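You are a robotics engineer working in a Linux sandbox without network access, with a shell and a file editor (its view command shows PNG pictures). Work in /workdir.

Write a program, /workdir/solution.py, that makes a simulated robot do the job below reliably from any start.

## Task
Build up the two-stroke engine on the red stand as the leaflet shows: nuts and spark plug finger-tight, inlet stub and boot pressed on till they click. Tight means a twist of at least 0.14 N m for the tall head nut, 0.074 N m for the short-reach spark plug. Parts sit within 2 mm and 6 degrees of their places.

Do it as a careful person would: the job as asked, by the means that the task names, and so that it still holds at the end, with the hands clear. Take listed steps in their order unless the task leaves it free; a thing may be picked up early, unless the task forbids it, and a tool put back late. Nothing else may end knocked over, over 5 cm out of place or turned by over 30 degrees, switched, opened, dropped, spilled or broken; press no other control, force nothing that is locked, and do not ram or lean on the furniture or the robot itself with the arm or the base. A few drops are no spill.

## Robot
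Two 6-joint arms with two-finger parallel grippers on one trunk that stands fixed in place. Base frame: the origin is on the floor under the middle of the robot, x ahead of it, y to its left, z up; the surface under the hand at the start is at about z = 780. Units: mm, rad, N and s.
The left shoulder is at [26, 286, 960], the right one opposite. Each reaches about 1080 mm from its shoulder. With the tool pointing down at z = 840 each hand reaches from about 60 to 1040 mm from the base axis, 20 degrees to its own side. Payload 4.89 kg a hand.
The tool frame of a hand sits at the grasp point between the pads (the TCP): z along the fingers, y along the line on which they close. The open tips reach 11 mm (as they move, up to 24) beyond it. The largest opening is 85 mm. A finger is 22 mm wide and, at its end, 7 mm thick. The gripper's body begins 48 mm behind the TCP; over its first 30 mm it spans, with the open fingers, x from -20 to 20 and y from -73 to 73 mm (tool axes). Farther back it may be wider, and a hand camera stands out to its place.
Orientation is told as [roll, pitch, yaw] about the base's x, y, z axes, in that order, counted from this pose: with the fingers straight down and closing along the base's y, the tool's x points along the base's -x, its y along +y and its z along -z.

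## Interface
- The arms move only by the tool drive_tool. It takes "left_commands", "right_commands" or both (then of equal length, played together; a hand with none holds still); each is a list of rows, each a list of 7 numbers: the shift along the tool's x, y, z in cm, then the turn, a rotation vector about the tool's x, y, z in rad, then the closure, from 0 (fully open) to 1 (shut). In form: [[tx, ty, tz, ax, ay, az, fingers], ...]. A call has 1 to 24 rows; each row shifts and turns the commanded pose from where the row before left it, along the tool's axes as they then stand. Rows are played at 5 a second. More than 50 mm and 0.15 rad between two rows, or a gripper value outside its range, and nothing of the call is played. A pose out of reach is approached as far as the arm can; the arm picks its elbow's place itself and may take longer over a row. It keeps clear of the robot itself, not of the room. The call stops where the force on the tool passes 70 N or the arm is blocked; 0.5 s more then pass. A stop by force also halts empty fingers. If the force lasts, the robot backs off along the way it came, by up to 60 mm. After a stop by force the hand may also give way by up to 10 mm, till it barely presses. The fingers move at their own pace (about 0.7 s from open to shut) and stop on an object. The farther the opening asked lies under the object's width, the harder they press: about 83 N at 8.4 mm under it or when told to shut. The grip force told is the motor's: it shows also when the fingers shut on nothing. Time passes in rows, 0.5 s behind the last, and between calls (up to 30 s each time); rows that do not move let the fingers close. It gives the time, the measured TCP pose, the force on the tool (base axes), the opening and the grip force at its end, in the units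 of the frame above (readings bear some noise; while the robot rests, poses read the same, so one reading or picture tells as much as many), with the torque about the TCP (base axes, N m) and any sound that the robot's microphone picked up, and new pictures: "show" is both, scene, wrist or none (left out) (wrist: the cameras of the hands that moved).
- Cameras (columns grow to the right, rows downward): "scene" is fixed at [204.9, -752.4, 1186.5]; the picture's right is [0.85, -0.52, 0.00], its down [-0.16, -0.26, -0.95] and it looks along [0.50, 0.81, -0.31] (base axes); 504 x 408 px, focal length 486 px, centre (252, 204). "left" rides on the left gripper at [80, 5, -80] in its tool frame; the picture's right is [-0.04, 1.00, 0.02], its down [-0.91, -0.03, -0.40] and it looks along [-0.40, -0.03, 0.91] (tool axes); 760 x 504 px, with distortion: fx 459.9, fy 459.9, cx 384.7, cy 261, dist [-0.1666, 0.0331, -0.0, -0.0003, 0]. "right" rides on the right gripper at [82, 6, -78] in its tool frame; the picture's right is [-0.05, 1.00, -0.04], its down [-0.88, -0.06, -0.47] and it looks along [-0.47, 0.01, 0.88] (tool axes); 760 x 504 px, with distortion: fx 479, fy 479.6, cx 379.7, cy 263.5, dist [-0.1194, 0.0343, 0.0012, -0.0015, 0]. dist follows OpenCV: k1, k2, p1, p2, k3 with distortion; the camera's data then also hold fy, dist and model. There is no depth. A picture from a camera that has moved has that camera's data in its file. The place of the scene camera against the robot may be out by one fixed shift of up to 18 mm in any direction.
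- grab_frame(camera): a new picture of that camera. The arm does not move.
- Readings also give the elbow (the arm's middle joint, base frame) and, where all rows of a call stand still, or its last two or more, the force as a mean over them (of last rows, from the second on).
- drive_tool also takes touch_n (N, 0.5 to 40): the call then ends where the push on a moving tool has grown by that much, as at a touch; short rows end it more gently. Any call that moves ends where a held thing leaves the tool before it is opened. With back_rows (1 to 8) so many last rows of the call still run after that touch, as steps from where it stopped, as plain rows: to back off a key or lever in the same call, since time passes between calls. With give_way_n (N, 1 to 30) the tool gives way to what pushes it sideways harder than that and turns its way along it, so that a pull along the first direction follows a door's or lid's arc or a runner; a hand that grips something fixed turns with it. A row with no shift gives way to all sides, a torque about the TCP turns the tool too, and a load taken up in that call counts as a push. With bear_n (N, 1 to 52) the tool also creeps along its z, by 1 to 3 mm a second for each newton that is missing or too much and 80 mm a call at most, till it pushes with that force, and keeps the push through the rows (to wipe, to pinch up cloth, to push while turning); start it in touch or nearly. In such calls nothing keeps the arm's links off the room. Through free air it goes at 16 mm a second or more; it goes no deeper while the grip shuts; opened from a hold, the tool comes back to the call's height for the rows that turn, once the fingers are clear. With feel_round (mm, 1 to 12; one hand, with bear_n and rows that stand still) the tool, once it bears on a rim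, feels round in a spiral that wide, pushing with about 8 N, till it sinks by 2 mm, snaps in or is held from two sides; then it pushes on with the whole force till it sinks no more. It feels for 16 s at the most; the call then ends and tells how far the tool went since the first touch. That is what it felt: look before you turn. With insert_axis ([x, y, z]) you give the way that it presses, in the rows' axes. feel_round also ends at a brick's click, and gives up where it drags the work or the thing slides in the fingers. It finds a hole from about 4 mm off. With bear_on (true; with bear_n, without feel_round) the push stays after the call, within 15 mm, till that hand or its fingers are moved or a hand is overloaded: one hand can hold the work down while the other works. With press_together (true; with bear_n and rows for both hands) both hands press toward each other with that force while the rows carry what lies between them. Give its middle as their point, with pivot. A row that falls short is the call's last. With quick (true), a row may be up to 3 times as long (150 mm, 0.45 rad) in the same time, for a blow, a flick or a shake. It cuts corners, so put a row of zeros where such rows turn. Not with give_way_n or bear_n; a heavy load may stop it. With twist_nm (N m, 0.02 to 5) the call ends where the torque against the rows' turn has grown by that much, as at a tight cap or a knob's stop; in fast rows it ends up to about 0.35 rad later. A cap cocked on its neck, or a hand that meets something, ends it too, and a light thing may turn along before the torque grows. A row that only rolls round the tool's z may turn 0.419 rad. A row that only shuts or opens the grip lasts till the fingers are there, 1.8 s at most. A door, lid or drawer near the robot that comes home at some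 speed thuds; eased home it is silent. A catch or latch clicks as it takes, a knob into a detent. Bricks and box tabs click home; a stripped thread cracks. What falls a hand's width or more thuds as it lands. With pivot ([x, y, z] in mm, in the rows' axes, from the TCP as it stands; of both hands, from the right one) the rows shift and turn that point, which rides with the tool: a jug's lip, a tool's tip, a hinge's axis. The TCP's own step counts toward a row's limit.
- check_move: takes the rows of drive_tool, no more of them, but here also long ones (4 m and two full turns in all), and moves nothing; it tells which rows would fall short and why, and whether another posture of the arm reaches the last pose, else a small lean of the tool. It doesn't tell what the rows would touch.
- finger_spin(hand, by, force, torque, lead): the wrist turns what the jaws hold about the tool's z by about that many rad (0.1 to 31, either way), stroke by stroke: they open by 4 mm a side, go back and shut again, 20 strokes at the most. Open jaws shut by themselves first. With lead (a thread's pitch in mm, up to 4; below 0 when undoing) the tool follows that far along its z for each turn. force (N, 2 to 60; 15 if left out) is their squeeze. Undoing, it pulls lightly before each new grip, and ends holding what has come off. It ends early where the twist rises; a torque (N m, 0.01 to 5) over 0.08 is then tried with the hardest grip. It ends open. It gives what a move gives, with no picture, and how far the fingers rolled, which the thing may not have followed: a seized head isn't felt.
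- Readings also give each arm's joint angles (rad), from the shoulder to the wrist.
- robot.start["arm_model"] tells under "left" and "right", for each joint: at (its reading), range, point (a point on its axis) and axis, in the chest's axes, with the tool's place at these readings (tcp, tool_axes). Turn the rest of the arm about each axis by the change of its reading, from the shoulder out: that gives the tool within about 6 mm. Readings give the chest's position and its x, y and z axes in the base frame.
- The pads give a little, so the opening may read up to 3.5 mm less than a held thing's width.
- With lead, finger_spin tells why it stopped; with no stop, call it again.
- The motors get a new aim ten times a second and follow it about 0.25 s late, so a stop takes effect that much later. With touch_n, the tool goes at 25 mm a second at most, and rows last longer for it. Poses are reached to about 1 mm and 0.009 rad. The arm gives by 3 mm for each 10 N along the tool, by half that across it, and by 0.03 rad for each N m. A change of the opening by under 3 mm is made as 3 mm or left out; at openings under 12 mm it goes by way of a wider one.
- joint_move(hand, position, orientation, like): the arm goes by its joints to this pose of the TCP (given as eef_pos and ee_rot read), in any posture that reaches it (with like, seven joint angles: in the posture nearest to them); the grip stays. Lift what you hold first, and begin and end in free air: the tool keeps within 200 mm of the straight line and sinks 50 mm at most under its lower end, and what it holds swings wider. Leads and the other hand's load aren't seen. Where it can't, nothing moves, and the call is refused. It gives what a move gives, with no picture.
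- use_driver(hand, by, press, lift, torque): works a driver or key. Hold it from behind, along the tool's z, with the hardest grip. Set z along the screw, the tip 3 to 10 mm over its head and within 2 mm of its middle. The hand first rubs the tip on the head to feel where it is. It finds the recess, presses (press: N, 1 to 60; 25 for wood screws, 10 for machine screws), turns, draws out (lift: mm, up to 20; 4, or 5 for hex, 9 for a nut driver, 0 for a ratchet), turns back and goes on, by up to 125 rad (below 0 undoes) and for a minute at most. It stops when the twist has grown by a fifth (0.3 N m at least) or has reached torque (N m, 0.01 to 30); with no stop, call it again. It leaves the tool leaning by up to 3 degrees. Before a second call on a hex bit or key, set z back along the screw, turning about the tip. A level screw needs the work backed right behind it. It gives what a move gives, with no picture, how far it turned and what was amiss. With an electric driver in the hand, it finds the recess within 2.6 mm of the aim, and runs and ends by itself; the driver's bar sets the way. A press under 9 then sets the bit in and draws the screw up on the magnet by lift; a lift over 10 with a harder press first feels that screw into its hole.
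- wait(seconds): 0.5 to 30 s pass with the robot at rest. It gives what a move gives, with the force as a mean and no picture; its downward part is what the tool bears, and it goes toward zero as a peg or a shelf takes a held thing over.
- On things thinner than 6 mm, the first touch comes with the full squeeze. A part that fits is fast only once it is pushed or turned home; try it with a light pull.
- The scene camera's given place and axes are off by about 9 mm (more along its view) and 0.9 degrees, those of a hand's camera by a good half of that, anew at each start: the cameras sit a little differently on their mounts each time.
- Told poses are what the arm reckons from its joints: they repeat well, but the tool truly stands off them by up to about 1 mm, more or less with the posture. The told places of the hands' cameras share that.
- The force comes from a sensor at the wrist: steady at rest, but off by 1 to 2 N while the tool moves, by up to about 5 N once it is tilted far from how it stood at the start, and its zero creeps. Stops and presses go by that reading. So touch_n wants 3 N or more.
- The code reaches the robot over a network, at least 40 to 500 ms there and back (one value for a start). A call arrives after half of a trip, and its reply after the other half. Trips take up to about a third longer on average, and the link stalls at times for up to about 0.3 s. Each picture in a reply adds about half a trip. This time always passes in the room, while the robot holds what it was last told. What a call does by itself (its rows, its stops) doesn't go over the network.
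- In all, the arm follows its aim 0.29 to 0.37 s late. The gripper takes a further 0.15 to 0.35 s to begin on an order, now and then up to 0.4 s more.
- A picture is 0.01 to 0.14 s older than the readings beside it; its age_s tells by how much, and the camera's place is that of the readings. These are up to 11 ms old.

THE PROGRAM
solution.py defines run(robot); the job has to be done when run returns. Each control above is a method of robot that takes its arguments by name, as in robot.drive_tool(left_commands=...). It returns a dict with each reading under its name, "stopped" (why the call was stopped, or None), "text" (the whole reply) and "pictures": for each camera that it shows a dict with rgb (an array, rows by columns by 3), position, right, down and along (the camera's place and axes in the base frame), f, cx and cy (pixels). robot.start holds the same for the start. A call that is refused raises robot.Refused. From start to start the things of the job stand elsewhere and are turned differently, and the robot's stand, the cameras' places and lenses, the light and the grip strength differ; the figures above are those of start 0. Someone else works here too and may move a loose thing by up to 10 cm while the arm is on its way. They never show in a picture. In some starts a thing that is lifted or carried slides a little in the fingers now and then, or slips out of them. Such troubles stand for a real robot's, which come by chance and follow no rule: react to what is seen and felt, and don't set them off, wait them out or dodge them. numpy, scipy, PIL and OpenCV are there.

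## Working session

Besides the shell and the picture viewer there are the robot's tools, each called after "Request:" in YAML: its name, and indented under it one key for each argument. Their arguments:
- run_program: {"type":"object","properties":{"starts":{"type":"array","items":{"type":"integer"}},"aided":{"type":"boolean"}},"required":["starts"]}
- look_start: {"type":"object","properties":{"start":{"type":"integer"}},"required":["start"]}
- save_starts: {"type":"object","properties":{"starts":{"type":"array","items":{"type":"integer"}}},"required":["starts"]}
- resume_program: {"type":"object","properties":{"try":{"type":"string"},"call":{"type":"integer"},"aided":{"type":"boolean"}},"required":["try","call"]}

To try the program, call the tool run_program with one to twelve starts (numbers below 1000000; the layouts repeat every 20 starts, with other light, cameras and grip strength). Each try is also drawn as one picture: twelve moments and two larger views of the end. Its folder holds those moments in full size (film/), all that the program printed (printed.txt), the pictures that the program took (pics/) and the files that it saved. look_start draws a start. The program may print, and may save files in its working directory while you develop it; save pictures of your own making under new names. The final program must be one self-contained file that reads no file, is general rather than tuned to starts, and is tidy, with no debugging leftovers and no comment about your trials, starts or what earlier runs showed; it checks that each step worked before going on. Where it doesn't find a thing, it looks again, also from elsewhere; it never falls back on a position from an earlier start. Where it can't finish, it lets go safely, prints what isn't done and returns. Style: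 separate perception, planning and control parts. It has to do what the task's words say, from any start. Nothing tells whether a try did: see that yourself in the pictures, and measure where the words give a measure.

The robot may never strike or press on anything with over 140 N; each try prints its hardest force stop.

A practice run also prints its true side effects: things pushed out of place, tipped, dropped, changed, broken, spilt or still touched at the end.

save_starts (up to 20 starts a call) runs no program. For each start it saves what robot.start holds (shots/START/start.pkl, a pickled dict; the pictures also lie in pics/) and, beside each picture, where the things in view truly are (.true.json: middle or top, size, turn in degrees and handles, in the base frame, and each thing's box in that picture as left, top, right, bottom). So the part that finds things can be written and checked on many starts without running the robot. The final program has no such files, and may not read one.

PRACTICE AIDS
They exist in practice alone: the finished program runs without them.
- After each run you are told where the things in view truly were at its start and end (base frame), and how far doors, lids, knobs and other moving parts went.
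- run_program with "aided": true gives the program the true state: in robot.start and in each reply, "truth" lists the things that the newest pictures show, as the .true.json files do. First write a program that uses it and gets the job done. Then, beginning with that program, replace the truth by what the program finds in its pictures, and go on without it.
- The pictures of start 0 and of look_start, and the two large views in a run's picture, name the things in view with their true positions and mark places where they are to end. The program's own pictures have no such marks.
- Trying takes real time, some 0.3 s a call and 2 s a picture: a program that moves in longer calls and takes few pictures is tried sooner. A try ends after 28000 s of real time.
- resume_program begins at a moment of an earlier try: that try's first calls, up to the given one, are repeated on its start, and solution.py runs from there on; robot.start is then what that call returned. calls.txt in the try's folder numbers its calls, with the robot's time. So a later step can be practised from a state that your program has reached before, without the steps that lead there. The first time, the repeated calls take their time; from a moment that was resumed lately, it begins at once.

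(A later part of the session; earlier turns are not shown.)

```bash
cd /workdir && cat src/e_world.py; sed -n 1,236p src/e_search.py
```

```text
# =====================================================================================
# Perception: what is known of the bench
# =====================================================================================

def spot_engine(view, table_z):
    """The engine, roughly, in one picture from afar."""
    places = busiest(CRANKCASE, grid(view.on_level([view.centre], table_z)[0], 280, 9), [view], 0.5)
    guesses = sweep(CRANKCASE.shape, stances(CRANKCASE, 1.0), places, [view], 9, 6)
    return measure_engine(guesses, [view], 0)


def measure_engine(guesses, views, rise):
    doubt = leeway((9, 9, rise), (0, 0, 0.2), 0.05)
    poses = [fit(CRANKCASE.shape, guess, views, doubt, (), (12, 9, 6, 4, 3, 2, 2), np.zeros(3)) for guess in guesses]
    return best_of(Thing(CRANKCASE, pose, support(CRANKCASE.shape, pose, views)) for pose in poses)


def find_engine(rough, views):
    """The engine's place and size, from calibrated views and a rough pose."""
    poses = [Pose(UP * z, rough.R, size) for size in (0.95, 1.0, 1.05) for z in range(-24, 25, 6)]
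    engine = measure_engine(sweep(CRANKCASE.shape, poses, grid(rough.p, 48, 6), views, 6, 3), views, 9)
    return measure_engine(turned_about(engine.pose, engine.pose.p, 4), views, 9)   # deck and studs are square


class Bench:
    """The engine with the parts put on it so far, the two boards, and the parts that still lie about."""

    def __init__(self, engine):
        self.engine = engine                    # its pose; the origin is on the table
        self.fitted = {}                        # for each step done, the part's pose in the engine's frame
        self.boards = {}                        # the tray, the rack, and for each kind of gasket its trestle
        self.tray_slid = False                  # whether the tray has been moved to make room; that is done once at most
        self.loose = []
        self.doubted = []                       # things that a close look did not bear out, or that are not to be had

    def of_kind(self, kind):
        return [thing for thing in self.loose if thing.kind is kind]

    def engine_shape(self):
        shape = Shape().join(CRANKCASE.shape)
        for step, pose in self.fitted.items():
            shape.join(step.kind.shape, pose)
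        return shape

    def covers(self):
        return [(self.engine_shape(), self.engine)]

    def fixtures(self):
        return self.covers() + [(TRAY.shape, self.boards[TRAY].pose)]

    def bodies(self, things):
        return self.covers() + [(thing.kind.shape, thing.pose) for thing in [*self.boards.values(), *things]]

    def relief(self, centre, cell, *without):
        bodies = self.bodies(thing for thing in self.loose if thing not in without)
        known = np.vstack([[(0, -700, 0), (0, 700, 0)]] + [pose(shape.corners[0]) for shape, pose in self.bodies(self.loose)])
        return Relief(self.engine.p[2], bodies, centre, cell, known)

    def seat(self, step):
        """The pose in which the step's part belongs."""
        foot = np.array(step.seat, float)
        for done, pose in self.fitted.items():
            if done.kind is step.on:
                foot[:2] = pose(UP * (foot[2] + step.meets - pose.p[2]))[:2]
        return self.engine @ Pose(foot)

    def follow_engine(self, views, about, covers=(), shift=4.0):
        """Corrects the engine's pose by what the pictures show of it round a point. Returns how well it then fits."""
        about = self.engine.inverse()(about)
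        shape = self.engine_shape().near(about, 110)
        doubt = leeway((shift, shift, 0.0), (0, 0, shift / 100))
        guesses, reaches = [self.engine], (4, 3, 2, 2)
        if shift > 1:
            middle = at_height(self.engine(about), self.engine.p[2] + 100)
            turned = [Pose(np.zeros(3), turn_z(yaw)) @ self.engine.shifted(-middle) for yaw in (-0.06, 0, 0.06)]
            guesses, reaches = guesses + sweep(shape, turned, grid(middle, 21, 3), views, 3, 2), (9, 6, 4, 3, 2, 2)
        poses = [fit(shape, guess, views, doubt, covers, reaches, about) for guess in guesses]
        scores = [support(shape, pose, views, covers) for pose in poses]
        if max(scores) > 0.25:
            self.engine = poses[np.argmax(scores)]
        return max(scores)

    def follow_nest(self, view):
        """Corrects the tray's pose by what a picture shows of its nest. Returns how it has slid."""
        tray, before = self.boards[TRAY], self.boards[TRAY].pose
        tray.pose = fit(TRAY.shape.near(NEST.p, 45), before, [view], leeway((2, 2, 0), (0, 0, 0.02)), (), (9, 6, 4, 3, 2))
        return tray.pose @ before.inverse()

    def on_seat(self, step, views):
        """The part that the pictures show on the step's seat, or on the way down to it."""
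        kind, seat, covers = step.kind, self.seat(step), self.covers()
        doubt = leeway((1, 1, 3), (0.02, 0.02, 0.03 if kind.folds else 0.3))
        best = Thing(kind, seat)
        for z in np.arange(0, step.meets, 3):
            if z < 8 or best.sureness < 1:
                guesses = rolled(kind, seat @ Pose(UP * z))
                poses = [fit(kind.shape, guess, views, doubt, covers, (4, 3, 2, 2)) for guess in guesses]
                best = best_of([best] + [rated(kind, pose, views, covers) for pose in poses])
        return best_of([best, refine(kind, best.pose, views, covers, **LOOSELY)]) if kind in GASKETS else best

    def search(self, wanted, centre, reach, views, hints=(), doubted=()):
        """Finds things that rest on the table, the tray or the engine, across a low edge, or as in one of the hints."""
        covers = self.fixtures()
        ground = Relief(self.engine.p[2], covers, centre, 2.0, cells=400)
        fitted = [Thing(step.kind, self.engine @ pose) for step, pose in self.fitted.items()]
        known = [*self.loose, *self.boards.values(), *fitted, Thing(CRANKCASE, self.engine)]
        known += [Thing(WASHER, self.seat(step)) for step in STEPS if step.kind is WASHER]   # bare seats look alike

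        def places_for(kind):
            places = grid(at_height(centre, 0), reach, kind.step)
            for thing in known:
                if thing.kind is kind:
                    places = places[norm((places - thing.middle)[:, :2]) > 8]
            low, high = ground.heights(places, -6), ground.heights(places, 20)
            edge = (high - low > 4) & (high - low < 18)
            levels = np.r_[ground.heights(places), high[edge], (low + high)[edge] / 2]
            return np.vstack([places, places[edge], places[edge]]) + np.outer(levels, UP)

        def judged(thing):
            thing = grounded(thing, ground.heights(thing.middle[None])[0], views, covers)
            return credited(thing, ground, views, covers, doubted)

        seen = []
        for kind, count in wanted.items():
            things = candidates(kind, places_for(kind), views, self.engine.scale, count, covers)
            things += [polished(refine(kind, hint, views, covers), views, covers) for hint in hints]
            things = [judged(thing) for thing in things]
            likeliest = pick_out({kind: count + 2}, things, known)
            unsure = [thing for thing in likeliest if thing.sureness < 1.2]
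            seen += things + [judged(tipped(thing, views, covers)) for thing in unsure if len(likeliest) - len(unsure) < count]
        return pick_out(wanted, seen, known)

    def find_tray(self, centre, reach, views):
        places = grid(at_height(centre, self.engine.p[2]), reach, TRAY.step)
        guesses = sweep(TRAY.shape, stances(TRAY, self.engine.scale), places, views, TRAY.step, 8)
        level = dict(rise=0.0, tilt=0.0)
        return best_of(right_way_round(refine(TRAY, guess, views, **level), views, **level) for guess in guesses)

    def place_rack(self):
        """The rack lies under the two gaskets."""
        scale = self.engine.scale
        base, head = (self.of_kind(kind)[0].pose.p - UP * TRESTLE.height * scale for kind in GASKETS)
        for key, kind, place in ((RACK, RACK, base), (BASE_GASKET, TRESTLE, base), (HEAD_GASKET, TRESTLE, head)):
            self.boards[key] = Thing(kind, Pose(place, turn_z(heading(base - head)), scale))

    def doubt(self, thing):
        """Forgets a thing that was not to be had where it was seen."""
        self.loose.remove(thing)
        self.doubted.append(thing)

    def hemmed_in(self, kind):
        """Whether a thing of this kind lies where the tray and the engine's stand are close together."""
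        return any(all(shape.distance(pose.inverse()(thing.middle)) < 25 + kind.height for shape, pose in self.fixtures())
                   for thing in self.of_kind(kind))

    def nested(self, kind):
        """The thing of this kind that lies in the tray's nest, if any."""
        to_nest = (self.boards[TRAY].pose @ NEST).inverse()
        return next((thing for thing in self.of_kind(kind) if all(np.abs(to_nest(thing.middle)[:2]) < NEST_ROOM)), None)

    def free_perches(self, thing):
        """The raised places from which a flat thing can be taken by its edges, each with what it costs."""
        board, spots = PERCHES[thing.kind]
        others = [other.middle for other in self.loose if other is not thing]
        spots = self.boards[board].pose(spots) if board in self.boards else []
        return [(spot, min(k, 1.5)) for k, spot in enumerate(spots) if all(norm(spot - at) > 20 for at in others)]

    def free_spots(self, without, count):
        """Places on and beside the tray where a thing can be put down, each with how crowded it is."""
        tray = self.boards[TRAY].pose
        relief = self.relief(tray.p, 2.0, without)
        spots = tray(grid(np.array([40.0, 0.0, 0.0]), (140, 100), 10))
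        spots[:, 2] = relief.heights(spots)
        spots = spots[(relief.heights(spots, 14) - relief.heights(spots, -14) < 0.5) & (spots[:, 2] < tray.p[2] + 11)]
        room = sum(relief.heights(spots, r) - relief.heights(spots, -min(r, 32)) < 0.5 for r in (20, 26, 32, 40, 50))
        crowding, found = 0.4 * (5 - room) + norm(spots - without.middle) / 1000, []
        for k in np.argsort(crowding):
            if len(found) < count and all(norm(spots[k] - spot) > 35 for spot, _ in found):
                found.append((spots[k], crowding[k]))
        return found


# =====================================================================================
# Perception: finding things
# =====================================================================================

LOOSELY = dict(rise=4.0, tilt=0.15, reaches=(12, 9, 6, 4, 3, 2, 2))     # how to refine a thing that may not be level


def grid(centre, reach, step):
    """Level places in a rectangle round the centre."""
    xs, ys = (np.arange(-(r // step), r // step + 1) * step for r in np.broadcast_to(reach, 2))
    return centre + np.stack(np.meshgrid(xs, ys, [0.0]), -1).reshape(-1, 3)


def resting(kind, R, scale, perch=0.0):
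    """The pose in which a thing, turned so, rests on level ground with its middle over the origin."""
    pose = Pose(-R @ kind.middle * scale, R, scale)
    return pose.shifted(UP * (perch * scale - pose(kind.shape.skin)[:, 2].min()))


def stances(kind, scale):
    """All the ways in which a thing may stand or lie."""
    poses = []
    for tilt, side in np.radians(list(zip(kind.tilts, kind.sides))):
        sector = 2 * np.pi if 0 < tilt < np.pi else 2 * np.pi / kind.folds if kind.folds else 0.0
        count = max(1, round(sector * (kind.height / 2 if tilt else kind.radius) / (1.5 * kind.step)))
        for perch, k in product(kind.perches, range(count)):
            poses.append(resting(kind, turn_z(sector * k / count) @ turn_y(tilt) @ turn_z(-side), scale, perch))
    return poses


def in_sight(places, view, covers):
    """At which of the places the view would show a small thing."""
    inside = view.sees(view.project(places))
    inside[inside] = ~covered(places[inside] + UP * 6, view.pose.p, covers)
    return inside


def busiest(kind, places, views, share, covers=()):
    """That share of the places at which the pictures show the most edges."""
    total, seen = np.zeros(len(places)), np.full(len(places), 0.3)
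    for view in views:
        pixels, inside = view.project(places + kind.middle), in_sight(places, view, covers)
        size = int(max(2 * kind.radius, kind.height) * view.focal[0] / norm(places.mean(0) - view.pose.p)) + 3
        total += np.sqrt(np.abs(sample(cv2.blur(norm(view.edges) ** 2, (size, size)), pixels))) * inside
        seen += inside
    return places[np.argsort(-total / seen)[:max(5000, int(share * len(places)))]]


def sweep(shape, poses, places, views, step, count, covers=()):
    """Tries every pose at every place, and returns the best few, no two of them close together."""
    scores = np.zeros((len(places), len(poses)))
    seen = np.full(len(places), 0.7)
    tiles = np.unique((places[:, :2] - places[:, :2].min(0)) // 130, axis=0, return_inverse=True)[1].ravel()
    for view in views:
        grain = view.grain(round(max(1.0, 0.6 * step * view.focal[0] / norm(places.mean(0) - view.pose.p)), 1))
        inside = in_sight(places, view, covers)
        seen += inside
        for tile in np.unique(tiles[inside]):
            members = np.flatnonzero(inside & (tiles == tile))
            middle = places[members].mean(0)
            for k, pose in enumerate(poses):
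                points, tangents = shape.outline_from(pose.inverse()(view.pose.p - middle), shape.detail)
                points, ahead = pose(points), pose(points + tangents)
                angles = 2 * heading((view.project(middle + ahead) - view.project(middle + points)).T)
                found = sample(grain, view.project(places[members, None] + points))
                scores[members, k] -= (found[..., 0] @ np.cos(angles) + found[..., 1] @ np.sin(angles)) / len(points)
    best, rating = scores.argmax(1), scores.max(1) / seen
    found = []
    while len(found) < count and rating.max() > 0:
        k = rating.argmax()
        found.append(poses[best[k]].shifted(places[k]))
        rating[norm(places - places[k]) < 2.5 * step] = 0
    return found


def rated(kind, pose, views, covers=()):
    return Thing(kind, pose, support(kind.shape, pose, views, covers) * likeness(kind, pose, views, covers))


def best_of(things):
    return max(things, key=lambda thing: thing.score)


def rolled(kind, pose):
    """The pose, and for a hexagon also the one that has corners where the first has flats."""
    return [pose @ Pose(np.zeros(3), turn_z(np.radians(twist))) for twist in (0, *kind.twists * (not kind.folds))]


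def rolled_like(kind, pose, other):
    """The pose, rolled about its axis as nearly like the other one as the thing's symmetry allows."""
    if not kind.folds:
        return replace(pose, R=turn_between(other.axis, pose.axis) @ other.R)
    turns = [pose.R @ turn_z(2 * np.pi * k / kind.folds) for k in range(kind.folds)]
    return replace(pose, R=max(turns, key=lambda R: np.sum(R * other.R)))


def refine(kind, guess, views, covers=(), rise=2.0, tilt=0.05, reaches=(8, 5, 3, 2, 2)):
    """The thing that the pictures show near the guessed pose."""
    doubt = leeway((4, 4, rise), (tilt, tilt, 0.2))
    return rated(kind, fit(kind.shape, guess, views, doubt, covers, reaches), views, covers)


def right_way_round(thing, views, covers=(), **how):
    """Chooses among the poses in which the thing would look nearly the same."""
    kind = thing.kind
    lying, pivot = bool(abs(thing.pose.axis[2]) < 0.7), UP * (kind.waist or kind.height / 2)
    for across, angles in ((True, (-20, 20) * lying), (True, (180,) * bool(kind.waist)), (False, kind.twists)):
        pose = thing.pose
        hinge = pose.axis if not across else unit(np.cross(UP, pose.axis)) if lying else pose.R[:, 1]
        guesses = [nudged(pose, np.r_[0, 0, 0, hinge * angle, 0], pivot) for angle in np.radians(angles)]
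        thing = best_of([thing] + [refine(kind, guess, views, covers, **how) for guess in guesses])
    return thing


def grounded(thing, ground_z, views, covers):
    """The thing at rest on level ground, unless the pictures clearly show it otherwise."""
    kind, pose = thing.kind, thing.pose
    tilt = min(np.radians(kind.tilts), key=lambda tilt: abs(tilt - pose.tilt))
    R = turn(unit(np.cross(UP, pose.axis)) * (tilt - pose.tilt)) @ pose.R
    rest = resting(kind, R, pose.scale).shifted(at_height(thing.middle, ground_z))
    level = refine(kind, rest, views, covers, rise=0.02, tilt=0.001)
    if kind.height > 20 or abs(rest(kind.middle)[2] - thing.middle[2]) > 3:
        level = refine(kind, Pose(thing.middle - R @ kind.middle * pose.scale, R, pose.scale), views, covers, tilt=0.0)
    return level if level.score > 0.88 * thing.score else thing


def polished(thing, views, covers):
    """The thing after a finer search round about, which sets a fit right that has latched onto the wrong edges."""
    kind = thing.kind
    poses = [Pose(UP * z, turn_z(yaw)) @ thing.pose.shifted(-thing.middle)
             for z in (-6, -3, 0, 3, 6) for yaw in (-0.12, -0.06, 0, 0.06, 0.12)]
    guesses = sweep(kind.shape, poses, grid(thing.middle, 9, 1.5), views, 2, 3)
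    return best_of([thing] + [refine(kind, guess, views, covers, reaches=(3, 2, 2, 2)) for guess in guesses])


def tipped(thing, views, covers):
    """The thing after a search among the poses in which it would lean on something; it is scored down for that freedom."""
    kind = thing.kind
    leans = [turn(turn_z(k * np.pi / 4)[:, 0] * tilt) for k in range(8) for tilt in (0.2, 0.4, 0.65)]
    poses = [Pose(UP * z, lean @ turn_z(yaw)) @ thing.pose.shifted(-thing.middle)
             for lean in leans for yaw in (-0.5, -0.25, 0, 0.25, 0.5) for z in (-6, 2, 10)]
    guesses = sweep(kind.shape, poses, grid(thing.middle, 3 * kind.step, kind.step), views, kind.step, 2)
    leaning = best_of([thing] + [refine(kind, guess, views, covers, **LOOSELY) for guess in guesses])
    leaning = right_way_round(polished(leaning, views, covers), views, covers)
    return replace(leaning, score=0.85 * leaning.score)


def candidates(kind, places, views, scale, count, covers=()):
    """The likeliest things of a kind that rest at any of these places."""
    places, many = busiest(kind, places, views, 0.3, covers), 6 * count + round(500 / kind.radius)
    guesses = sweep(kind.shape, stances(kind, scale), places, views, kind.step, many, covers)
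    things = sorted((refine(kind, guess, views, covers) for guess in guesses), key=lambda thing: -thing.score)
    things = [right_way_round(thing, views, covers) for thing in things[:count + 1 + round(16 / kind.radius + 0.5)]]
    return [right_way_round(polished(thing, views, covers), views, covers) for thing in things]


def overlap(one, other):
    """Whether the two things would have to share some space."""
    def within(a, b):
        core = a.pose(a.kind.middle + 0.7 * (a.kind.shape.skin - a.kind.middle))
        return np.mean(b.kind.shape.distance(b.pose.inverse()(core)) < -1) > 0.35
    return within(one, other) or within(other, one) or (one.kind is other.kind and norm(one.middle - other.middle) < 8)


def shown(thing, views, covers):
    """The share of the thing's edges that other bodies leave in sight."""
    return len(edge_scores(thing.kind.shape, thing.pose, views, covers)) / len(edge_scores(thing.kind.shape, thing.pose, views))


def credited(thing, ground, views, covers, doubted):
    """The thing, scored lower where it would be mostly hidden, sunk, afloat, or where a close look has found nothing."""
    sunk, afloat = ground.rise(thing.skin, -8) > 3, ground.rise(thing.skin, 4) < -4 - max(thing.kind.perches)
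    buried = any(body.distance(place.inverse()(thing.middle)) < -0.5 for body, place in covers)
    doubts = (sunk or buried) + afloat + sum(overlap(thing, other) for other in doubted)
    return replace(thing, score=thing.score * min(1.0, 0.4 + shown(thing, views, covers)) * 0.7 ** doubts)


def pick_out(wanted, seen, known):
    """The surest of the things seen, up to so many of each kind, leaving out those known already."""
    found = []
    for thing in sorted(seen, key=lambda thing: -thing.sureness):
        room = sum(other.kind is thing.kind for other in found) < wanted[thing.kind]
        if room and not any(overlap(thing, other) for other in [*found, *known]):
            found.append(thing)
    return found


def look_again(thing, view, covers):
    """The thing as one close picture shows it, if it has stayed within a finger's breadth of where it was."""
    def best_near(pose):
        variants = rolled(kind, pose)
        centred = [variant.shifted(-thing.middle) for variant in variants]
        guesses = variants + sweep(kind.shape, centred, grid(thing.middle, 12, 1), [view], 1, 4)
        poses = [fit(kind.shape, guess, [view], doubt, covers, (10, 7, 5, 3, 2, 2)) for guess in guesses]
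        return best_of(rated(kind, pose, [view], covers) for pose in poses)

    kind = thing.kind
    rocking = 0.03 * (len(rolled(kind, thing.pose)) > 1)
    doubt = leeway((3, 3, 0.0), (rocking, rocking, 0.2 * bool(kind.folds or rocking or thing.pose.tilt > 0.3)))
    seen = best_near(thing.pose)
    if kind.waist and abs(thing.pose.axis[2]) < 0.15:
        swapped = best_near(nudged(thing.pose, np.r_[0, 0, 0, UP * np.pi, 0], UP * kind.waist))
        return swapped if swapped.score > 1.07 * seen.score else seen
    return seen


def exhaust_side(barrel, views):
    """The barrel's pose among the four that differ only in where the exhaust is, and how clearly it wins."""
    exhaust = BARREL.shape.near(np.array([0, -75, 37]), 33)
    poses = [barrel.pose @ Pose(np.zeros(3), turn_z(k * np.pi / 2)) for k in range(4)]
    evidence = np.array([np.sum(edge_scores(exhaust, pose, views) - 0.3) for pose in poses])
    second, first = np.sort(evidence)[-2:]
    return poses[evidence.argmax()], min(2 * first, first - second)


def in_fingers(kind, held, tool, upright, view, covers):
    """The thing in the fingers, in the tool's frame. `upright` are the room's axes in that frame as it was gripped.

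    One picture tells little of its distance, so it counts as turned or slid only where that fits much better."""
    def best_fit(shift, spin, slides=((0, 0, 0),)):
        doubt = block_diag(shift, guess.R * (spin, spin, 0.04 if kind.folds else 0.3), 0)
        guesses = [pose.shifted(slide) for pose in rolled(kind, guess) for slide in slides]
        poses = [fit(kind.shape, pose, [view], doubt, covers, (10, 7, 5, 3, 2, 2)) for pose in guesses]
        return best_of(rated(kind, pose, [view], covers) for pose in poses)

    guess = tool @ held
    snug, sway = tool.R @ upright * (0.6, 0.6, 0.01), 1 / kind.radius
    options = [best_fit(snug, 0.001), best_fit(snug, sway)]
    strayed = [0.25 * max(0.0, norm(thing.middle - guess(kind.middle)) - 1) for thing in options]
    for way in (tool.axis, -UP):
        options.append(best_fit(kind.radius / 30 * np.eye(3) + 3 * np.outer(way, way), sway, np.outer((0, -6, 6, 12), way)))
    handicaps = np.array([strayed[0], strayed[1] + 0.2, 0.45, 0.45]) * (0.3 if kind.folds else 1)
    best = options[np.argmax([thing.score for thing in options] / (1 + handicaps))]
    return replace(best, pose=rolled_like(kind, tool.inverse() @ best.pose, held))
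```

```bash
cd /workdir && sed -n '125,211p' runs/039_start240/printed.txt | cut -c1-170
```

```text
  FORCED DROP base gasket [637.  35. 994.] engine [ -0.   1. 227.]
  the held thing left the tool
    follow 0.67 [ 0.11 -0.42  0.  ] 0.13
    seat #77 0.25 [-0.23 -1.33 13.56] y0.2 t0.1
  search #81 ba155(629,127,792) ba29(722,-131,789)
  search close #84 ba159(629,127,793)
  make room
  search close #87 ba154(629,127,792)
  make room
  the fingers cannot get at the base gasket
  search #91 ba112(629,128,792) ba38(612,334,813)
  search close #94 ba159(629,127,793)
  make room
  search close #97 ba156(629,127,792)
  make room
  the fingers cannot get at the base gasket
  search #101 ba78(629,128,792)
  search close #104 ba154(629,127,792)
  make room
  search close #107 ba157(629,127,792)
  make room
  the fingers cannot get at the base gasket
  search #111 ba54(629,128,792)
  search #115 ba53(629,127,793) ba25(730,252,807)
  search #119 ba50(629,127,792)
  search #123 ba45(629,127,792) ba25(609,337,805)
  search #127 ba19(618,335,811) ba15(606,332,818)
  GIVEN UP the base gasket is not found
    TRUE [('gree', [629.0, 127.0, 792.0], [790.0, 794.0])]
base gasket: on
STEP 5 barrel t 897 call 432 real 1295
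    plan seat [689. 201. 827.] 0.2/0.0 a0.00 h59 p4 s0 open 8.0 fall 0.0
    again #128 0.75 [-0.21 -0.31  0.  ] 0 deg
      903 to4 d[  0.1  -0.1 -25.9] F[-1.  -0.6  0.5] Tz0.03 w31.2/0  
    hand #129 0.76 [ 0.09 -0.2  -0.64] [-0.2  0.1  0.4] w23.0/39
    hand #130 0.64 [-0.38 -0.37 -0.  ] [ 0.  -0.  -0.1] w23.0/39
    follow 0.73 [0.07 0.24 0.  ] -0.00
      922 to4.5 d[ 0.1 -1.  -9. ] F[-0.6 -0.3 -5.6] Tz0.03 w23.0/39  
      926 to4.5 d[  0.4   0.2 -77.7] F[-0.2 -0.7 -6.5] Tz0.03 w23.0/40 STOP 
      928 be8 d[-0.1 -0.1 -6.5] F[ 0.9 -2.5  1. ] Tz0.05 w23.0/39  
      928 to4.5 d[0.2 0.  0. ] F[-0.8 -1.  -5.3] Tz0.02 w23.0/39 STOP 
      930 be15 d[-0.1  0.  -0.1] F[-1.6 -0.2  8.3] Tz-0.03 w23.0/40  
    lower aim [-0.13  0.5 ] left 0.5 meets 91.2 fall 0.0
    follow 0.55 [ 0.05 -0.33  0.  ] 0.02
    seat #132 0.71 [-0.53 -0.13  0.29] y-0.2 t0.1
barrel: on
STEP 6 head gasket t 946 call 459 real 1359
    plan seat [492. 323. 806.] 0.3/0.0 a0.00 h0 p3.2 s0 open 8.0 fall 2.4
    again #133 0.75 [-0.39  0.29  0.  ] 0 deg
      955 to4 d[ 1.  -0.4 -7.4] F[-1.  -0.2  0.6] Tz0.02 w80.3/0  
    hand #134 0.81 [ 0.52  0.07 -0.  ] [ 0.2 -0.7 -0. ] w71.8/20
      961  d[ -0.4  -0.6 109.2] F[-0.8 -0.4 -0.5] Tz0.01 w68.6/0 the held thing left the tool; the commanded pose is now the measured o 
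  stopped in row 4 (left hand): the held thing left the tool; the commanded pose is now the measured one
    follow 0.62 [ 0.09 -0.02  0.  ] -0.02
    seat #136 0.04 [-0.5  -0.22 16.18] y-0.1 t0.3
  search #140 he112(553,343,800) he98(703,536,802)
  search close #143 he115(552,343,801)
    plan seat [552. 343. 801.] 7.6/7.5 a0.00 h0 p2 s-20 open 8.0 fall 1.2
    again #144 0.69 [ 0.08 -0.17  0.  ] 0 deg
      1022 to4 d[  0.3   0.6 -19.8] F[-1.3 -0.9  0.4] Tz0.00 w80.3/0  
      1023 to4 d[ 0.8 -0.2 -1. ] F[-0.8 -1.2  0.3] Tz0.00 w80.3/0  
  the fingers missed the head gasket
  search #148 he125(551,341,801) he69(726,529,790)
  search close #151 he121(551,341,801)
    plan seat [551. 341. 801.] 8.7/8.6 a0.00 h0 p2 s20 open 8.0 fall 1.2
    again #152 0.54 [ 0.08 -0.08  0.  ] 0 deg
      1078 to4 d[  0.3  -0.2 -20.6] F[-1.1 -0.6 -0.1] Tz0.01 w80.0/0  
  the head gasket slipped out
  search #156 he122(550,339,801) he76(707,553,790)
  search close #159 he120(551,339,801)
  make room
  search close #162 he118(551,339,801)
  make room
  the fingers cannot get at the head gasket
  search #166 he85(550,339,801) he68(727,517,790)
  search close #169 he117(551,339,801)
  make room
  search close #172 he114(551,339,800)
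  make room
  the fingers cannot get at the head gasket
  search #176 he56(551,339,801) he35(577,86,781)
  search #180 he43(713,-185,814) he35(722,-131,789)
  search #184 he47(551,339,801) he29(641,91,788)
  search #188 he58(551,338,802) he54(546,345,793)
  search #192 he46(551,339,801) he34(847,234,790)
  GIVEN UP the head gasket is not found
    TRUE [('copp', [551.0, 339.0, 800.0], [789.0, 811.0])]
```

```bash
cd /workdir && cat src/f_steps.py
```

```text
# =====================================================================================
# Planning: the leaflet's steps, and how to take each part to its seat
# =====================================================================================

@dataclass(eq=False)
class Step:
    """One part to be put on. Heights are those of the part's foot over its seat."""
    kind: Kind
    seat: tuple                 # in the engine's frame
    meets: float                # height at which it meets the stud, spigot or hole that guides it
    rests: float = 0.0          # height at which it stays till it is pressed or turned home
    may_fall: float = 0.0       # how far it may slide down by itself, where the fingers can't follow
    slack: float = 3.0          # height at which it may seem to stand when it has been pressed down again
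    pushed: float = 0.0         # force with which it is pushed onto its seat before the fingers let go
    on: Kind = CRANKCASE        # the part that centres it
    pitch: float = 0.0          # of its thread
    torque: float = 0.0         # N m; well over the least that counts as tight
    clicks: bool = False
    snug: bool = False          # whether it has to be taken again by its top and pushed the last of the way


STEPS = [
    Step(REED, (INLET[0], 0, 55), 25, may_fall=16, pushed=8),
    Step(STUB, (INLET[0], 0, 84), 11, rests=1.3, on=REED, clicks=True),
    *[Step(DOWEL, (x, y, 87), 103, may_fall=90, snug=True) for x, y in STUDS[:2]],
    Step(BASE_GASKET, (0, 0, 92), 98, may_fall=40, slack=10),
    Step(BARREL, (0, 0, 80.2), 96.8, pushed=15),
    Step(HEAD_GASKET, (0, 0, 159.2), 30.8, may_fall=12),
    Step(HEAD, (0, 0, 160.4), 29.6),
    *[Step(WASHER, (x, y, 178.4), 11.6, may_fall=9.0) for x, y in STUDS],
    *[Step(NUT, (x, y, 180), 10, rests=5.4, pitch=1.0, torque=0.26) for x, y in STUDS],
    Step(PLUG, (0, 0, 161.3), 10.3, rests=7.4, on=HEAD, pitch=1.25, torque=0.16),
    Step(BOOT, (0, 0, 197.4), 24.9, rests=1.5, on=PLUG, clicks=True),
]


@dataclass(frozen=True)
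class Grip:
    """A way to hold a part, told by a spot on its axis (or in its wall) that comes between the pads."""
    width: float
    angle: float                # between the fingers and the axis; the camera is on the low side if above 0
    height: float               # of the spot over the part's foot
    past: float                 # how far the tips go past the spot
    aside: float                # how far the spot lies toward the camera
    cost: float
    sides: int = 24             # from how many sides round the axis it can be taken
    wall: float = 0.0           # the spot's distance from the axis
    endwise: bool = False       # whether the pads press on the part's two ends
    phase: float = 0.0          # where round the axis the first of its sides is
    scraping: bool = False      # whether the tips' corners scrape a flat thing off the ground; that is a weak hold


def grips(width, angles, heights, pasts, asides=(0,), cost=0.0, wall=0.0, **rest):
    """Every mix of these choices, with the camera on either side. Later choices cost more."""
    found = []
    for choice in product(*map(enumerate, (angles, heights, pasts, asides))):
        ranks, (angle, height, past, aside) = zip(*choice)
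        for sign in (1, -1):
            extra = 0.5 * sum(ranks) + 0.3 * (sign * angle < 0)
            found.append(Grip(width, sign * angle, height, past, sign * aside, cost + extra, wall=sign * wall, **rest))


ACROSS = np.pi / 2
SCRAPES = [Grip(15, angle, 3.7, 3.3, -8, cost, scraping=True) for angle, cost in ((-1.2, 10.0), (-1.0, 14.0))]
GASKET_GRIPS = (grips(76, [0], [0], [3.2], sides=4) + grips(76, [0.25, 0.45], [0], [4], cost=1.5, sides=4)
                + grips(76, [0], [0], [3.2, 2], [0, 10, 20], 4.0, sides=4) + [replace(grip, width=76, sides=4) for grip in SCRAPES])
GRIPS = {
    REED: grips(21.7, [0], [33], [2.5]) + grips(21.7, [0.6, 1.0], [35], [3.5], [7], 1.0)
    + grips(46, [0, 0.6, 0.9, 1.25, 1.75, 2.3, 2.7], [27], [4], [0, 7], 1.5, sides=2)
    + grips(40, [0, 0.6, 0.9, 1.25, 1.75, 2.3, 2.7], [27], [4], [0, 7], 1.5, sides=2, phase=ACROSS),
    STUB: grips(30.6, [0], [17, 24], [5], [0, 6]) + grips(30.6, [0.5, 0.85, 1.1], [22], [4], cost=1.0)
    + grips(30.6, [ACROSS, 2.3], [16], [4], cost=2.0) + grips(32, [ACROSS], [16], [0], cost=2.0, endwise=True),
    DOWEL: grips(9.9, [0.5], [10.5, 11.5], [2.5], [4, 7]) + grips(9.9, [0], [9, 12], [3], [0, 7], 1.0)
    + grips(9.9, [1.25, ACROSS, 1.0, 0.7], [9], [1.5], cost=1.0) + grips(14, [ACROSS], [7], [1], [0, 7], 2.0, endwise=True),
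    BASE_GASKET: GASKET_GRIPS,
    BARREL: grips(24.4, [0], [59], [4], sides=4, wall=29.8) + grips(24.4, [0.3, 0.45], [66], [4], cost=1.5, sides=4, wall=29.8),
    HEAD_GASKET: GASKET_GRIPS,
    HEAD: grips(22.9, [0], [17], [4], sides=2, wall=30.8) + grips(22.9, [0.3, 0.45], [19], [4], cost=1.5, sides=2, wall=30.8),
    WASHER: grips(15, [0], [0], [2], [0, 4, 7]) + SCRAPES,
    NUT: grips(14, [0, 0.5], [14], [5, 2], [0, 7]) + grips(14, [1.25, 1.07], [10, 13], [1.5])
    + grips(14, [1.25, 1.07], [15.5], [1.5], cost=7.0)
    + grips(14, [ACROSS], [10], [1.5], [0, 8, -8, 13, -13], 1.0) + grips(14, [2.07, 2.3], [7], [1], cost=1.5)
    + grips(14, [0.7, 2.45], [10], [1], cost=3.5) + grips(20, [ACROSS], [10], [1, -2.5], [0, 7], 1.5, endwise=True),
    PLUG: grips(12.4, [0], [46], [6]) + grips(12.4, [1.07, 0.85, 1.25], [42, 47], [4, 1.5])
    + grips(12.4, [ACROSS], [40], [2], [0, 8], 1.5) + grips(23, [ACROSS], [22], [3], [0, 7, -7], 2.0)
    + grips(61, [ACROSS], [30.5], [3], [0, 7], 3.0, endwise=True),
    BOOT: grips(19, [0], [38], [6]) + grips(19, [1.07, 0.85, 1.25], [33, 37], [4, 1.5])
    + grips(20.6, [ACROSS, 2.07, 2.3], [20, 10, 32], [3], cost=1.5) + grips(44, [ACROSS], [22], [2], [0, 7], 8.0, endwise=True),
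}
SQUEEZE = {STUB: 4.5, BOOT: 5, HEAD_GASKET: 3, BARREL: 4.5, HEAD: 4.5, REED: 7, DOWEL: 8, WASHER: 7, NUT: 8, PLUG: 8}
PRESSES = {                     # where the fingertips go on a part's top to press it down
    REED: grips(12, [0], [40], [0]),
    STUB: grips(20, [0], [32], [0]),
    DOWEL: grips(9.9, [0.5, 0.7], [13], [2.5], [4, 0]),
    BASE_GASKET: grips(52, [0, 0.3], [1.2], [0], sides=4),
    BARREL: grips(44, [0, 0.3], [79], [0], sides=4),
    HEAD_GASKET: grips(46, [0, 0.3], [1.2], [0], sides=4),
    HEAD: grips(46, [0, 0.3], [23.6], [0], sides=4),
    WASHER: grips(7.5, [0], [1.6], [0]),
    BOOT: grips(0, [0], [44], [0]),
}
CRAMP = {7: 0.0, 4: 0.3, 2.5: 0.8, 1.5: 2.0, 0.5: 5.0, 0: 9.0, -1.5: 20.0}   # cost of having so many mm to spare


@dataclass
class Grasp:
    grip: Grip
    held: Pose                  # the part in the tool's frame
    cost: float
    opening: float = OPEN

    @property
    def width(self):
        return self.grip.width * self.held.scale

    def tool_at(self, part):
        tool = part @ self.held.inverse()
        return Pose(tool.p, tool.R)


@dataclass
class Placing:
    part: Pose
    fall: float                 # how far over that pose the fingers have to let go
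    cost: float


@dataclass
class Transfer:
    cost: float = np.inf
    thing: Thing = None
    grasp: Grasp = None
    placing: Placing = None
    to_seat: bool = True


def cheapest(options, default=None):
    return min(options, key=lambda option: option.cost, default=default)


def by_cost(options):
    return sorted(options, key=lambda option: option.cost)


def grasps(thing, choices):
    """The ways to put these grips on the thing from above with the fingers closing about level, the best first."""
    pose, found = thing.pose, []
    for grip in choices:
        first = heading(pose.R[2]) if grip.sides > 4 else grip.phase
        for k in range(grip.sides):
            R = tool_axes(first + 2 * np.pi * k / grip.sides, grip.angle) @ turn_z(ACROSS * grip.endwise)
            _, closing, down = (pose.R @ R)[2]
            if abs(closing) < 0.36 and down < (-0.3 if grip.scraping else -0.6):
                spot = (UP * grip.height + grip.wall * R[:, 1]) * pose.scale
                tool = Pose(spot - R @ [grip.aside, 0, tip_reach(grip.width * pose.scale) - grip.past], R)
                cost = grip.cost + 12 * abs(closing) + 3 * (1 + down) * grip.endwise
                found.append(Grasp(grip, replace(tool.inverse(), scale=pose.scale), cost))
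    return by_cost(found)


def makeshifts(thing):
    """Holds between any two opposite points of the thing. They are just good enough to get it out of a corner."""
    for yaw, lean in product(np.arange(24) * np.pi / 12, (0, -0.45, 0.45, -0.8, 0.8, -1.1)):
        R = tool_axes(heading(thing.pose.axis) + yaw, lean)
        skin = thing.skin @ R
        one, other = (skin[np.abs(skin[:, 1] - end) < 0.5].mean(0) for end in (skin[:, 1].min(), skin[:, 1].max()))
        skew, width, stagger = np.abs(other - one)
        slant, play, past = np.hypot(skew, stagger) / width, 8 - skew / 2, 2.5 + stagger / 2
        if slant < 0.35 and play > 0 and width < OPEN - 4:
            for side in (0, 1, -1):
                tool = Pose(R @ ((one + other) / 2 - [side * play, 0, tip_reach(width) - past]), R)
                grip = Grip(width / thing.pose.scale, 0, 0, past, side * play, 5 + 12 * slant + abs(lean) + abs(side))
                yield Grasp(grip, tool.inverse() @ thing.pose, grip.cost)


def with_room(grasp, thing, linkage, relief, gaps=(8, 4)):
    """The grasp with the opening that fits where the thing lies, and what that costs; None if there is no room."""
    tool, found = grasp.tool_at(thing.pose), []
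    if linkage.reaches(tool) and linkage.reaches(tool.shifted(UP * 40)):
        shut = arm_points(linkage, tool, grasp.width)
        for gap, extra in zip(gaps, (0.0, 0.8)):
            opening = min(grasp.width + gap, OPEN)
            points = arm_points(linkage, tool, opening)
            for margin, cramp in CRAMP.items():
                if relief.rise(points, margin) < 0.6 and relief.rise(shut, min(margin, 0)) < 0.6:
                    found.append(replace(grasp, opening=opening, cost=grasp.cost + extra + cramp + linkage.strain(tool)))
                    break
    return cheapest(found)


def placings(grasp, poses, may_fall, linkage, relief):
    """Those of the poses to which the part can be taken when it is held so."""
    for pose in poses:
        tool = grasp.tool_at(pose)
        above = tool.shifted(UP * (relief.heights(pose.p[None], 40)[0] + 15 - pose.p[2]))
        if linkage.reaches(tool) and linkage.reaches(above):
            points = arm_points(linkage, tool, min(grasp.width + 7, OPEN))
            least = max(0.0, relief.rise(arm_points(linkage, tool, grasp.width)))
            strain = linkage.strain(above) + 10 * max(0.0, tool.axis[2] + 0.4)
            for margin in (7, 4, 2.5, 1.5):
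                fall = max(least, relief.rise(points, margin))
                if fall <= may_fall + 0.6:
                    yield Placing(pose, fall, CRAMP[margin] + 0.12 * fall + strain)


def rests_for(thing, grasp):
    """The poses, each over the origin, in which the thing may be set down when it is held so."""
    kind = thing.kind
    if kind is REED:            # it lies in several ways, and stands upright only in its nest
        lying = np.radians(list(zip(kind.tilts, kind.sides))[1:-1])
        turns = [turn_y(tilt) @ turn_z(half - side) for tilt, side in lying for half in (0, np.pi)]
    else:
        tilt = min(np.radians(kind.tilts), key=lambda tilt: abs(tilt - min(thing.pose.tilt, ACROSS)))
        turns = [turn_y(tilt) @ turn_z(-heading(grasp.held.R[2] if grasp.grip.angle else -thing.pose.R[2]))]
    return [resting(kind, R, thing.pose.scale) for R in turns if R[2] @ grasp.held.R[2] < -0.2]


def following(tool, before, after):
    """The tool's pose for a thing that turns out to lie otherwise."""
    R = rolled_like(before.kind, after.pose, before.pose).R @ before.pose.R.T
    return Pose(after.middle + R @ (tool.p - before.middle), R @ tool.R)


def turned_about(pose, middle, count):
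    """The pose, turned in so many even steps about the upright through a point."""
    turns = [turn_z(2 * np.pi * k / count) for k in range(count)]
    return [Pose(middle - R @ middle, R) @ pose for R in turns]


def bracing(bench, linkage, point, way, busy):
    """A pose in which shut fingers hold the tray down against a push at a point, clear of the `busy` places."""
    tray, busy = bench.boards[TRAY].pose, KDTree(busy)
    relief = bench.relief(tray.p, 1.0)
    spots = tray(grid(UP * BOARD_Z, 96, 6))
    spots = spots[(relief.heights(spots, 13) < spots[:, 2] + 0.5) & (norm(spots - point) > 130)]
    for spot in sorted(spots, key=lambda spot: norm(np.cross(spot - point, way)) + 0.3 * norm(spot - point)):
        patch = Thing(TRAY, Pose(spot))
        for grasp in grasps(patch, grips(0, [0.3, 0.55], [5.5], [0], sides=12)):
            tool = grasp.tool_at(patch.pose)
            points = arm_points(linkage, tool, 0)
            if linkage.reaches(tool) and relief.rise(points, 2.5) < 0.6:
                if all(np.isinf(busy.query(points + UP * z, distance_upper_bound=30)[0]).all() for z in (0, 60, 120)):
                    return tool


class Planner:
    """Chooses, for one step and one arm, which thing to take, how, and where to."""

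    def __init__(self, bench, step, linkage, failed=()):
        self.bench, self.step, self.linkage, self.failed = bench, step, linkage, failed
        seat = bench.seat(step).shifted(UP * step.rests * bench.engine.scale)
        self.seats = turned_about(seat, seat.p, step.kind.folds or 24)
        self.relief = bench.relief(seat.p, 0.5)
        self._placings = {}

    def ranked(self, thing, options):
        """These ways to take the thing, the best first; those like one that has failed in this step count as worse."""
        def penalty(grasp):
            return sum((grip == grasp.grip) + (grasp.tool_at(thing.pose).R[:, 1] @ tool.R[:, 1]) ** 8 for grip, tool in self.failed)

        return by_cost(replace(grasp, cost=grasp.cost + penalty(grasp)) for grasp in options)

    def roomy(self, thing, options, relief):
        return by_cost(filter(None, (with_room(grasp, thing, self.linkage, relief) for grasp in self.ranked(thing, options))))

    def pressing(self, gaps=(0,)):
        """How to put the fingertips on the seated part; None if there is no room for that."""
        part = Thing(self.step.kind, self.bench.seat(self.step).shifted(UP * 2))
        options = (with_room(grasp, part, self.linkage, self.relief, gaps) for grasp in grasps(part, PRESSES[part.kind]))
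        return cheapest(filter(None, options))

    def placing(self, grasp):
        return cheapest(placings(grasp, self.seats, self.step.may_fall * self.bench.engine.scale, self.linkage, self.relief))

    def direct(self, thing, relief):
        """The best way to take the thing straight to its seat."""
        best = Transfer()
        for grasp in self.ranked(thing, grasps(thing, GRIPS[thing.kind])):
            key = (grasp.grip, tuple(grasp.held.R[0].round(2)) if thing.kind.folds else None)
            if grasp.cost >= best.cost:
                break
            if key not in self._placings:
                self._placings[key] = not grasp.grip.scraping and self.placing(grasp)
            placing = self._placings[key]
            grasp = placing and grasp.cost + placing.cost < best.cost and with_room(grasp, thing, self.linkage, relief)
            if grasp and grasp.cost + placing.cost < best.cost:
                best = Transfer(grasp.cost + placing.cost, thing, grasp)
        return replace(best, placing=self.placing(best.grasp)) if best.grasp else best

    def moves(self, thing):
        """The ways to take the thing to a free spot, the best first, and the relief round those spots."""
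        kind, relief = thing.kind, self.bench.relief(thing.middle, 0.5, thing)
        options = self.roomy(thing, grasps(thing, GRIPS[kind]), relief)[:3]
        if kind not in PERCHES and cheapest(options, Transfer()).cost > 6:
            options += self.roomy(thing, makeshifts(thing), relief)[:3]
        moves, spots = [], self.bench.free_perches(thing) if kind in PERCHES else self.bench.free_spots(thing, 3)
        relief = self.bench.relief(spots[0][0], 0.5, thing) if spots else None
        for grasp, (spot, crowding) in product(options, spots):
            rests = [pose for rest in rests_for(thing, grasp) for pose in turned_about(rest.shifted(spot), spot, 8)]
            ways = [cheapest(placings(grasp, [pose], 1.5, self.linkage, relief)) for pose in rests]
            moves += [Transfer(2.0 + grasp.cost + crowding + way.cost, thing, grasp, way, False) for way in ways if way]
        return by_cost(moves), relief

    def detour(self, thing, twice=True):
        """The best way to move the thing to a free spot, from which it is easier to take to its seat."""
        def costed(moves, then):
            return [replace(move, cost=move.cost + then(Thing(thing.kind, move.placing.part)).cost) for move in moves]

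        moves, relief = self.moves(thing)
        righted, head_down = ([move for move in moves if (move.placing.part.tilt > 1.7) == down] for down in (False, True))
        best = cheapest([Transfer(), *costed(righted[:16], lambda moved: self.direct(moved, relief))])
        if twice and best.cost > 12:
            best = cheapest([best, *costed(head_down[:8], lambda moved: self.detour(moved, False))])
        return best

    def choose(self):
        things = self.bench.of_kind(self.step.kind)
        best = cheapest([self.direct(thing, self.bench.relief(thing.middle, 0.5, thing)) for thing in things], Transfer())
        for thing in things:
            if best.cost > 5 and thing.kind not in (BARREL, HEAD):
                best = cheapest([best, self.detour(thing)])
        for thing, other in product(things, self.bench.loose):
            if best.cost > 7 and 0 < norm(other.middle - thing.middle) < 70 and len(other.kind.tilts) > 1:
                best = cheapest([best, self.clearing(thing, other)])
        return best

    def clearing(self, thing, other):
        """Moves another thing out of the way of the one that is wanted."""
        freed = self.direct(thing, self.bench.relief(thing.middle, 0.5, thing, other))
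        if freed.cost > 4.5:
            return Transfer()
        move = cheapest(self.moves(other)[0], Transfer())
        return replace(move, cost=move.cost + freed.cost)
```

```bash
cd /workdir/dev && cat sh.py | head -40; python3 sh.py 039_start240 81 84 143 162 raw=1 full=1 cols=2
```

```text
# sh.py RUN i j k ... [half=130 k=2 cols=5 raw=1 full=1]: crops of logged pictures with the fits drawn -> v/a.png
from data import *
o=dict(half=130,k=2,cols=5,raw=0,full=0,gain=1); ims=[]
for a in sys.argv[1:]:
    if '=' in a: o[a.split('=')[0]]=eval(a.split('=')[1])
for a in sys.argv[1:]:
    if '=' in a: continue
    if 'start' in a: G=loadrun(a); nm=a.split('start')[1]; continue
    v=G(int(a)); it=[(k,p) for t,k,p,s in v.fits if k!='engine']
    c=np.mean([p(KINDS[k].middle) for k,p in it],0) if it else v.pose([0,0,150])
    im=overlay(v,[] if o['raw'] else it,o['k'],None if o['full'] else o['half'],centre=c,gain=o['gain'])
    ims.append(label(im,'s%s #%s '%(nm,a)+' '.join('%s %.2f'%(t,s) for t,k,p,s in v.fits[:2] if k!='engine')))
while len(ims)%min(o['cols'],len(ims)): ims.append(ims[0]*0)
cv2.imwrite('/workdir/v/a.png',np.vstack([np.hstack(ims[i:i+o['cols']]) for i in range(0,len(ims),o['cols'])]))
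```

```bash
cd /workdir/dev && python3 sh.py 039_start240 82 84 143 161 raw=1 full=1 cols=2 k=1
```

```text
(no output)
```

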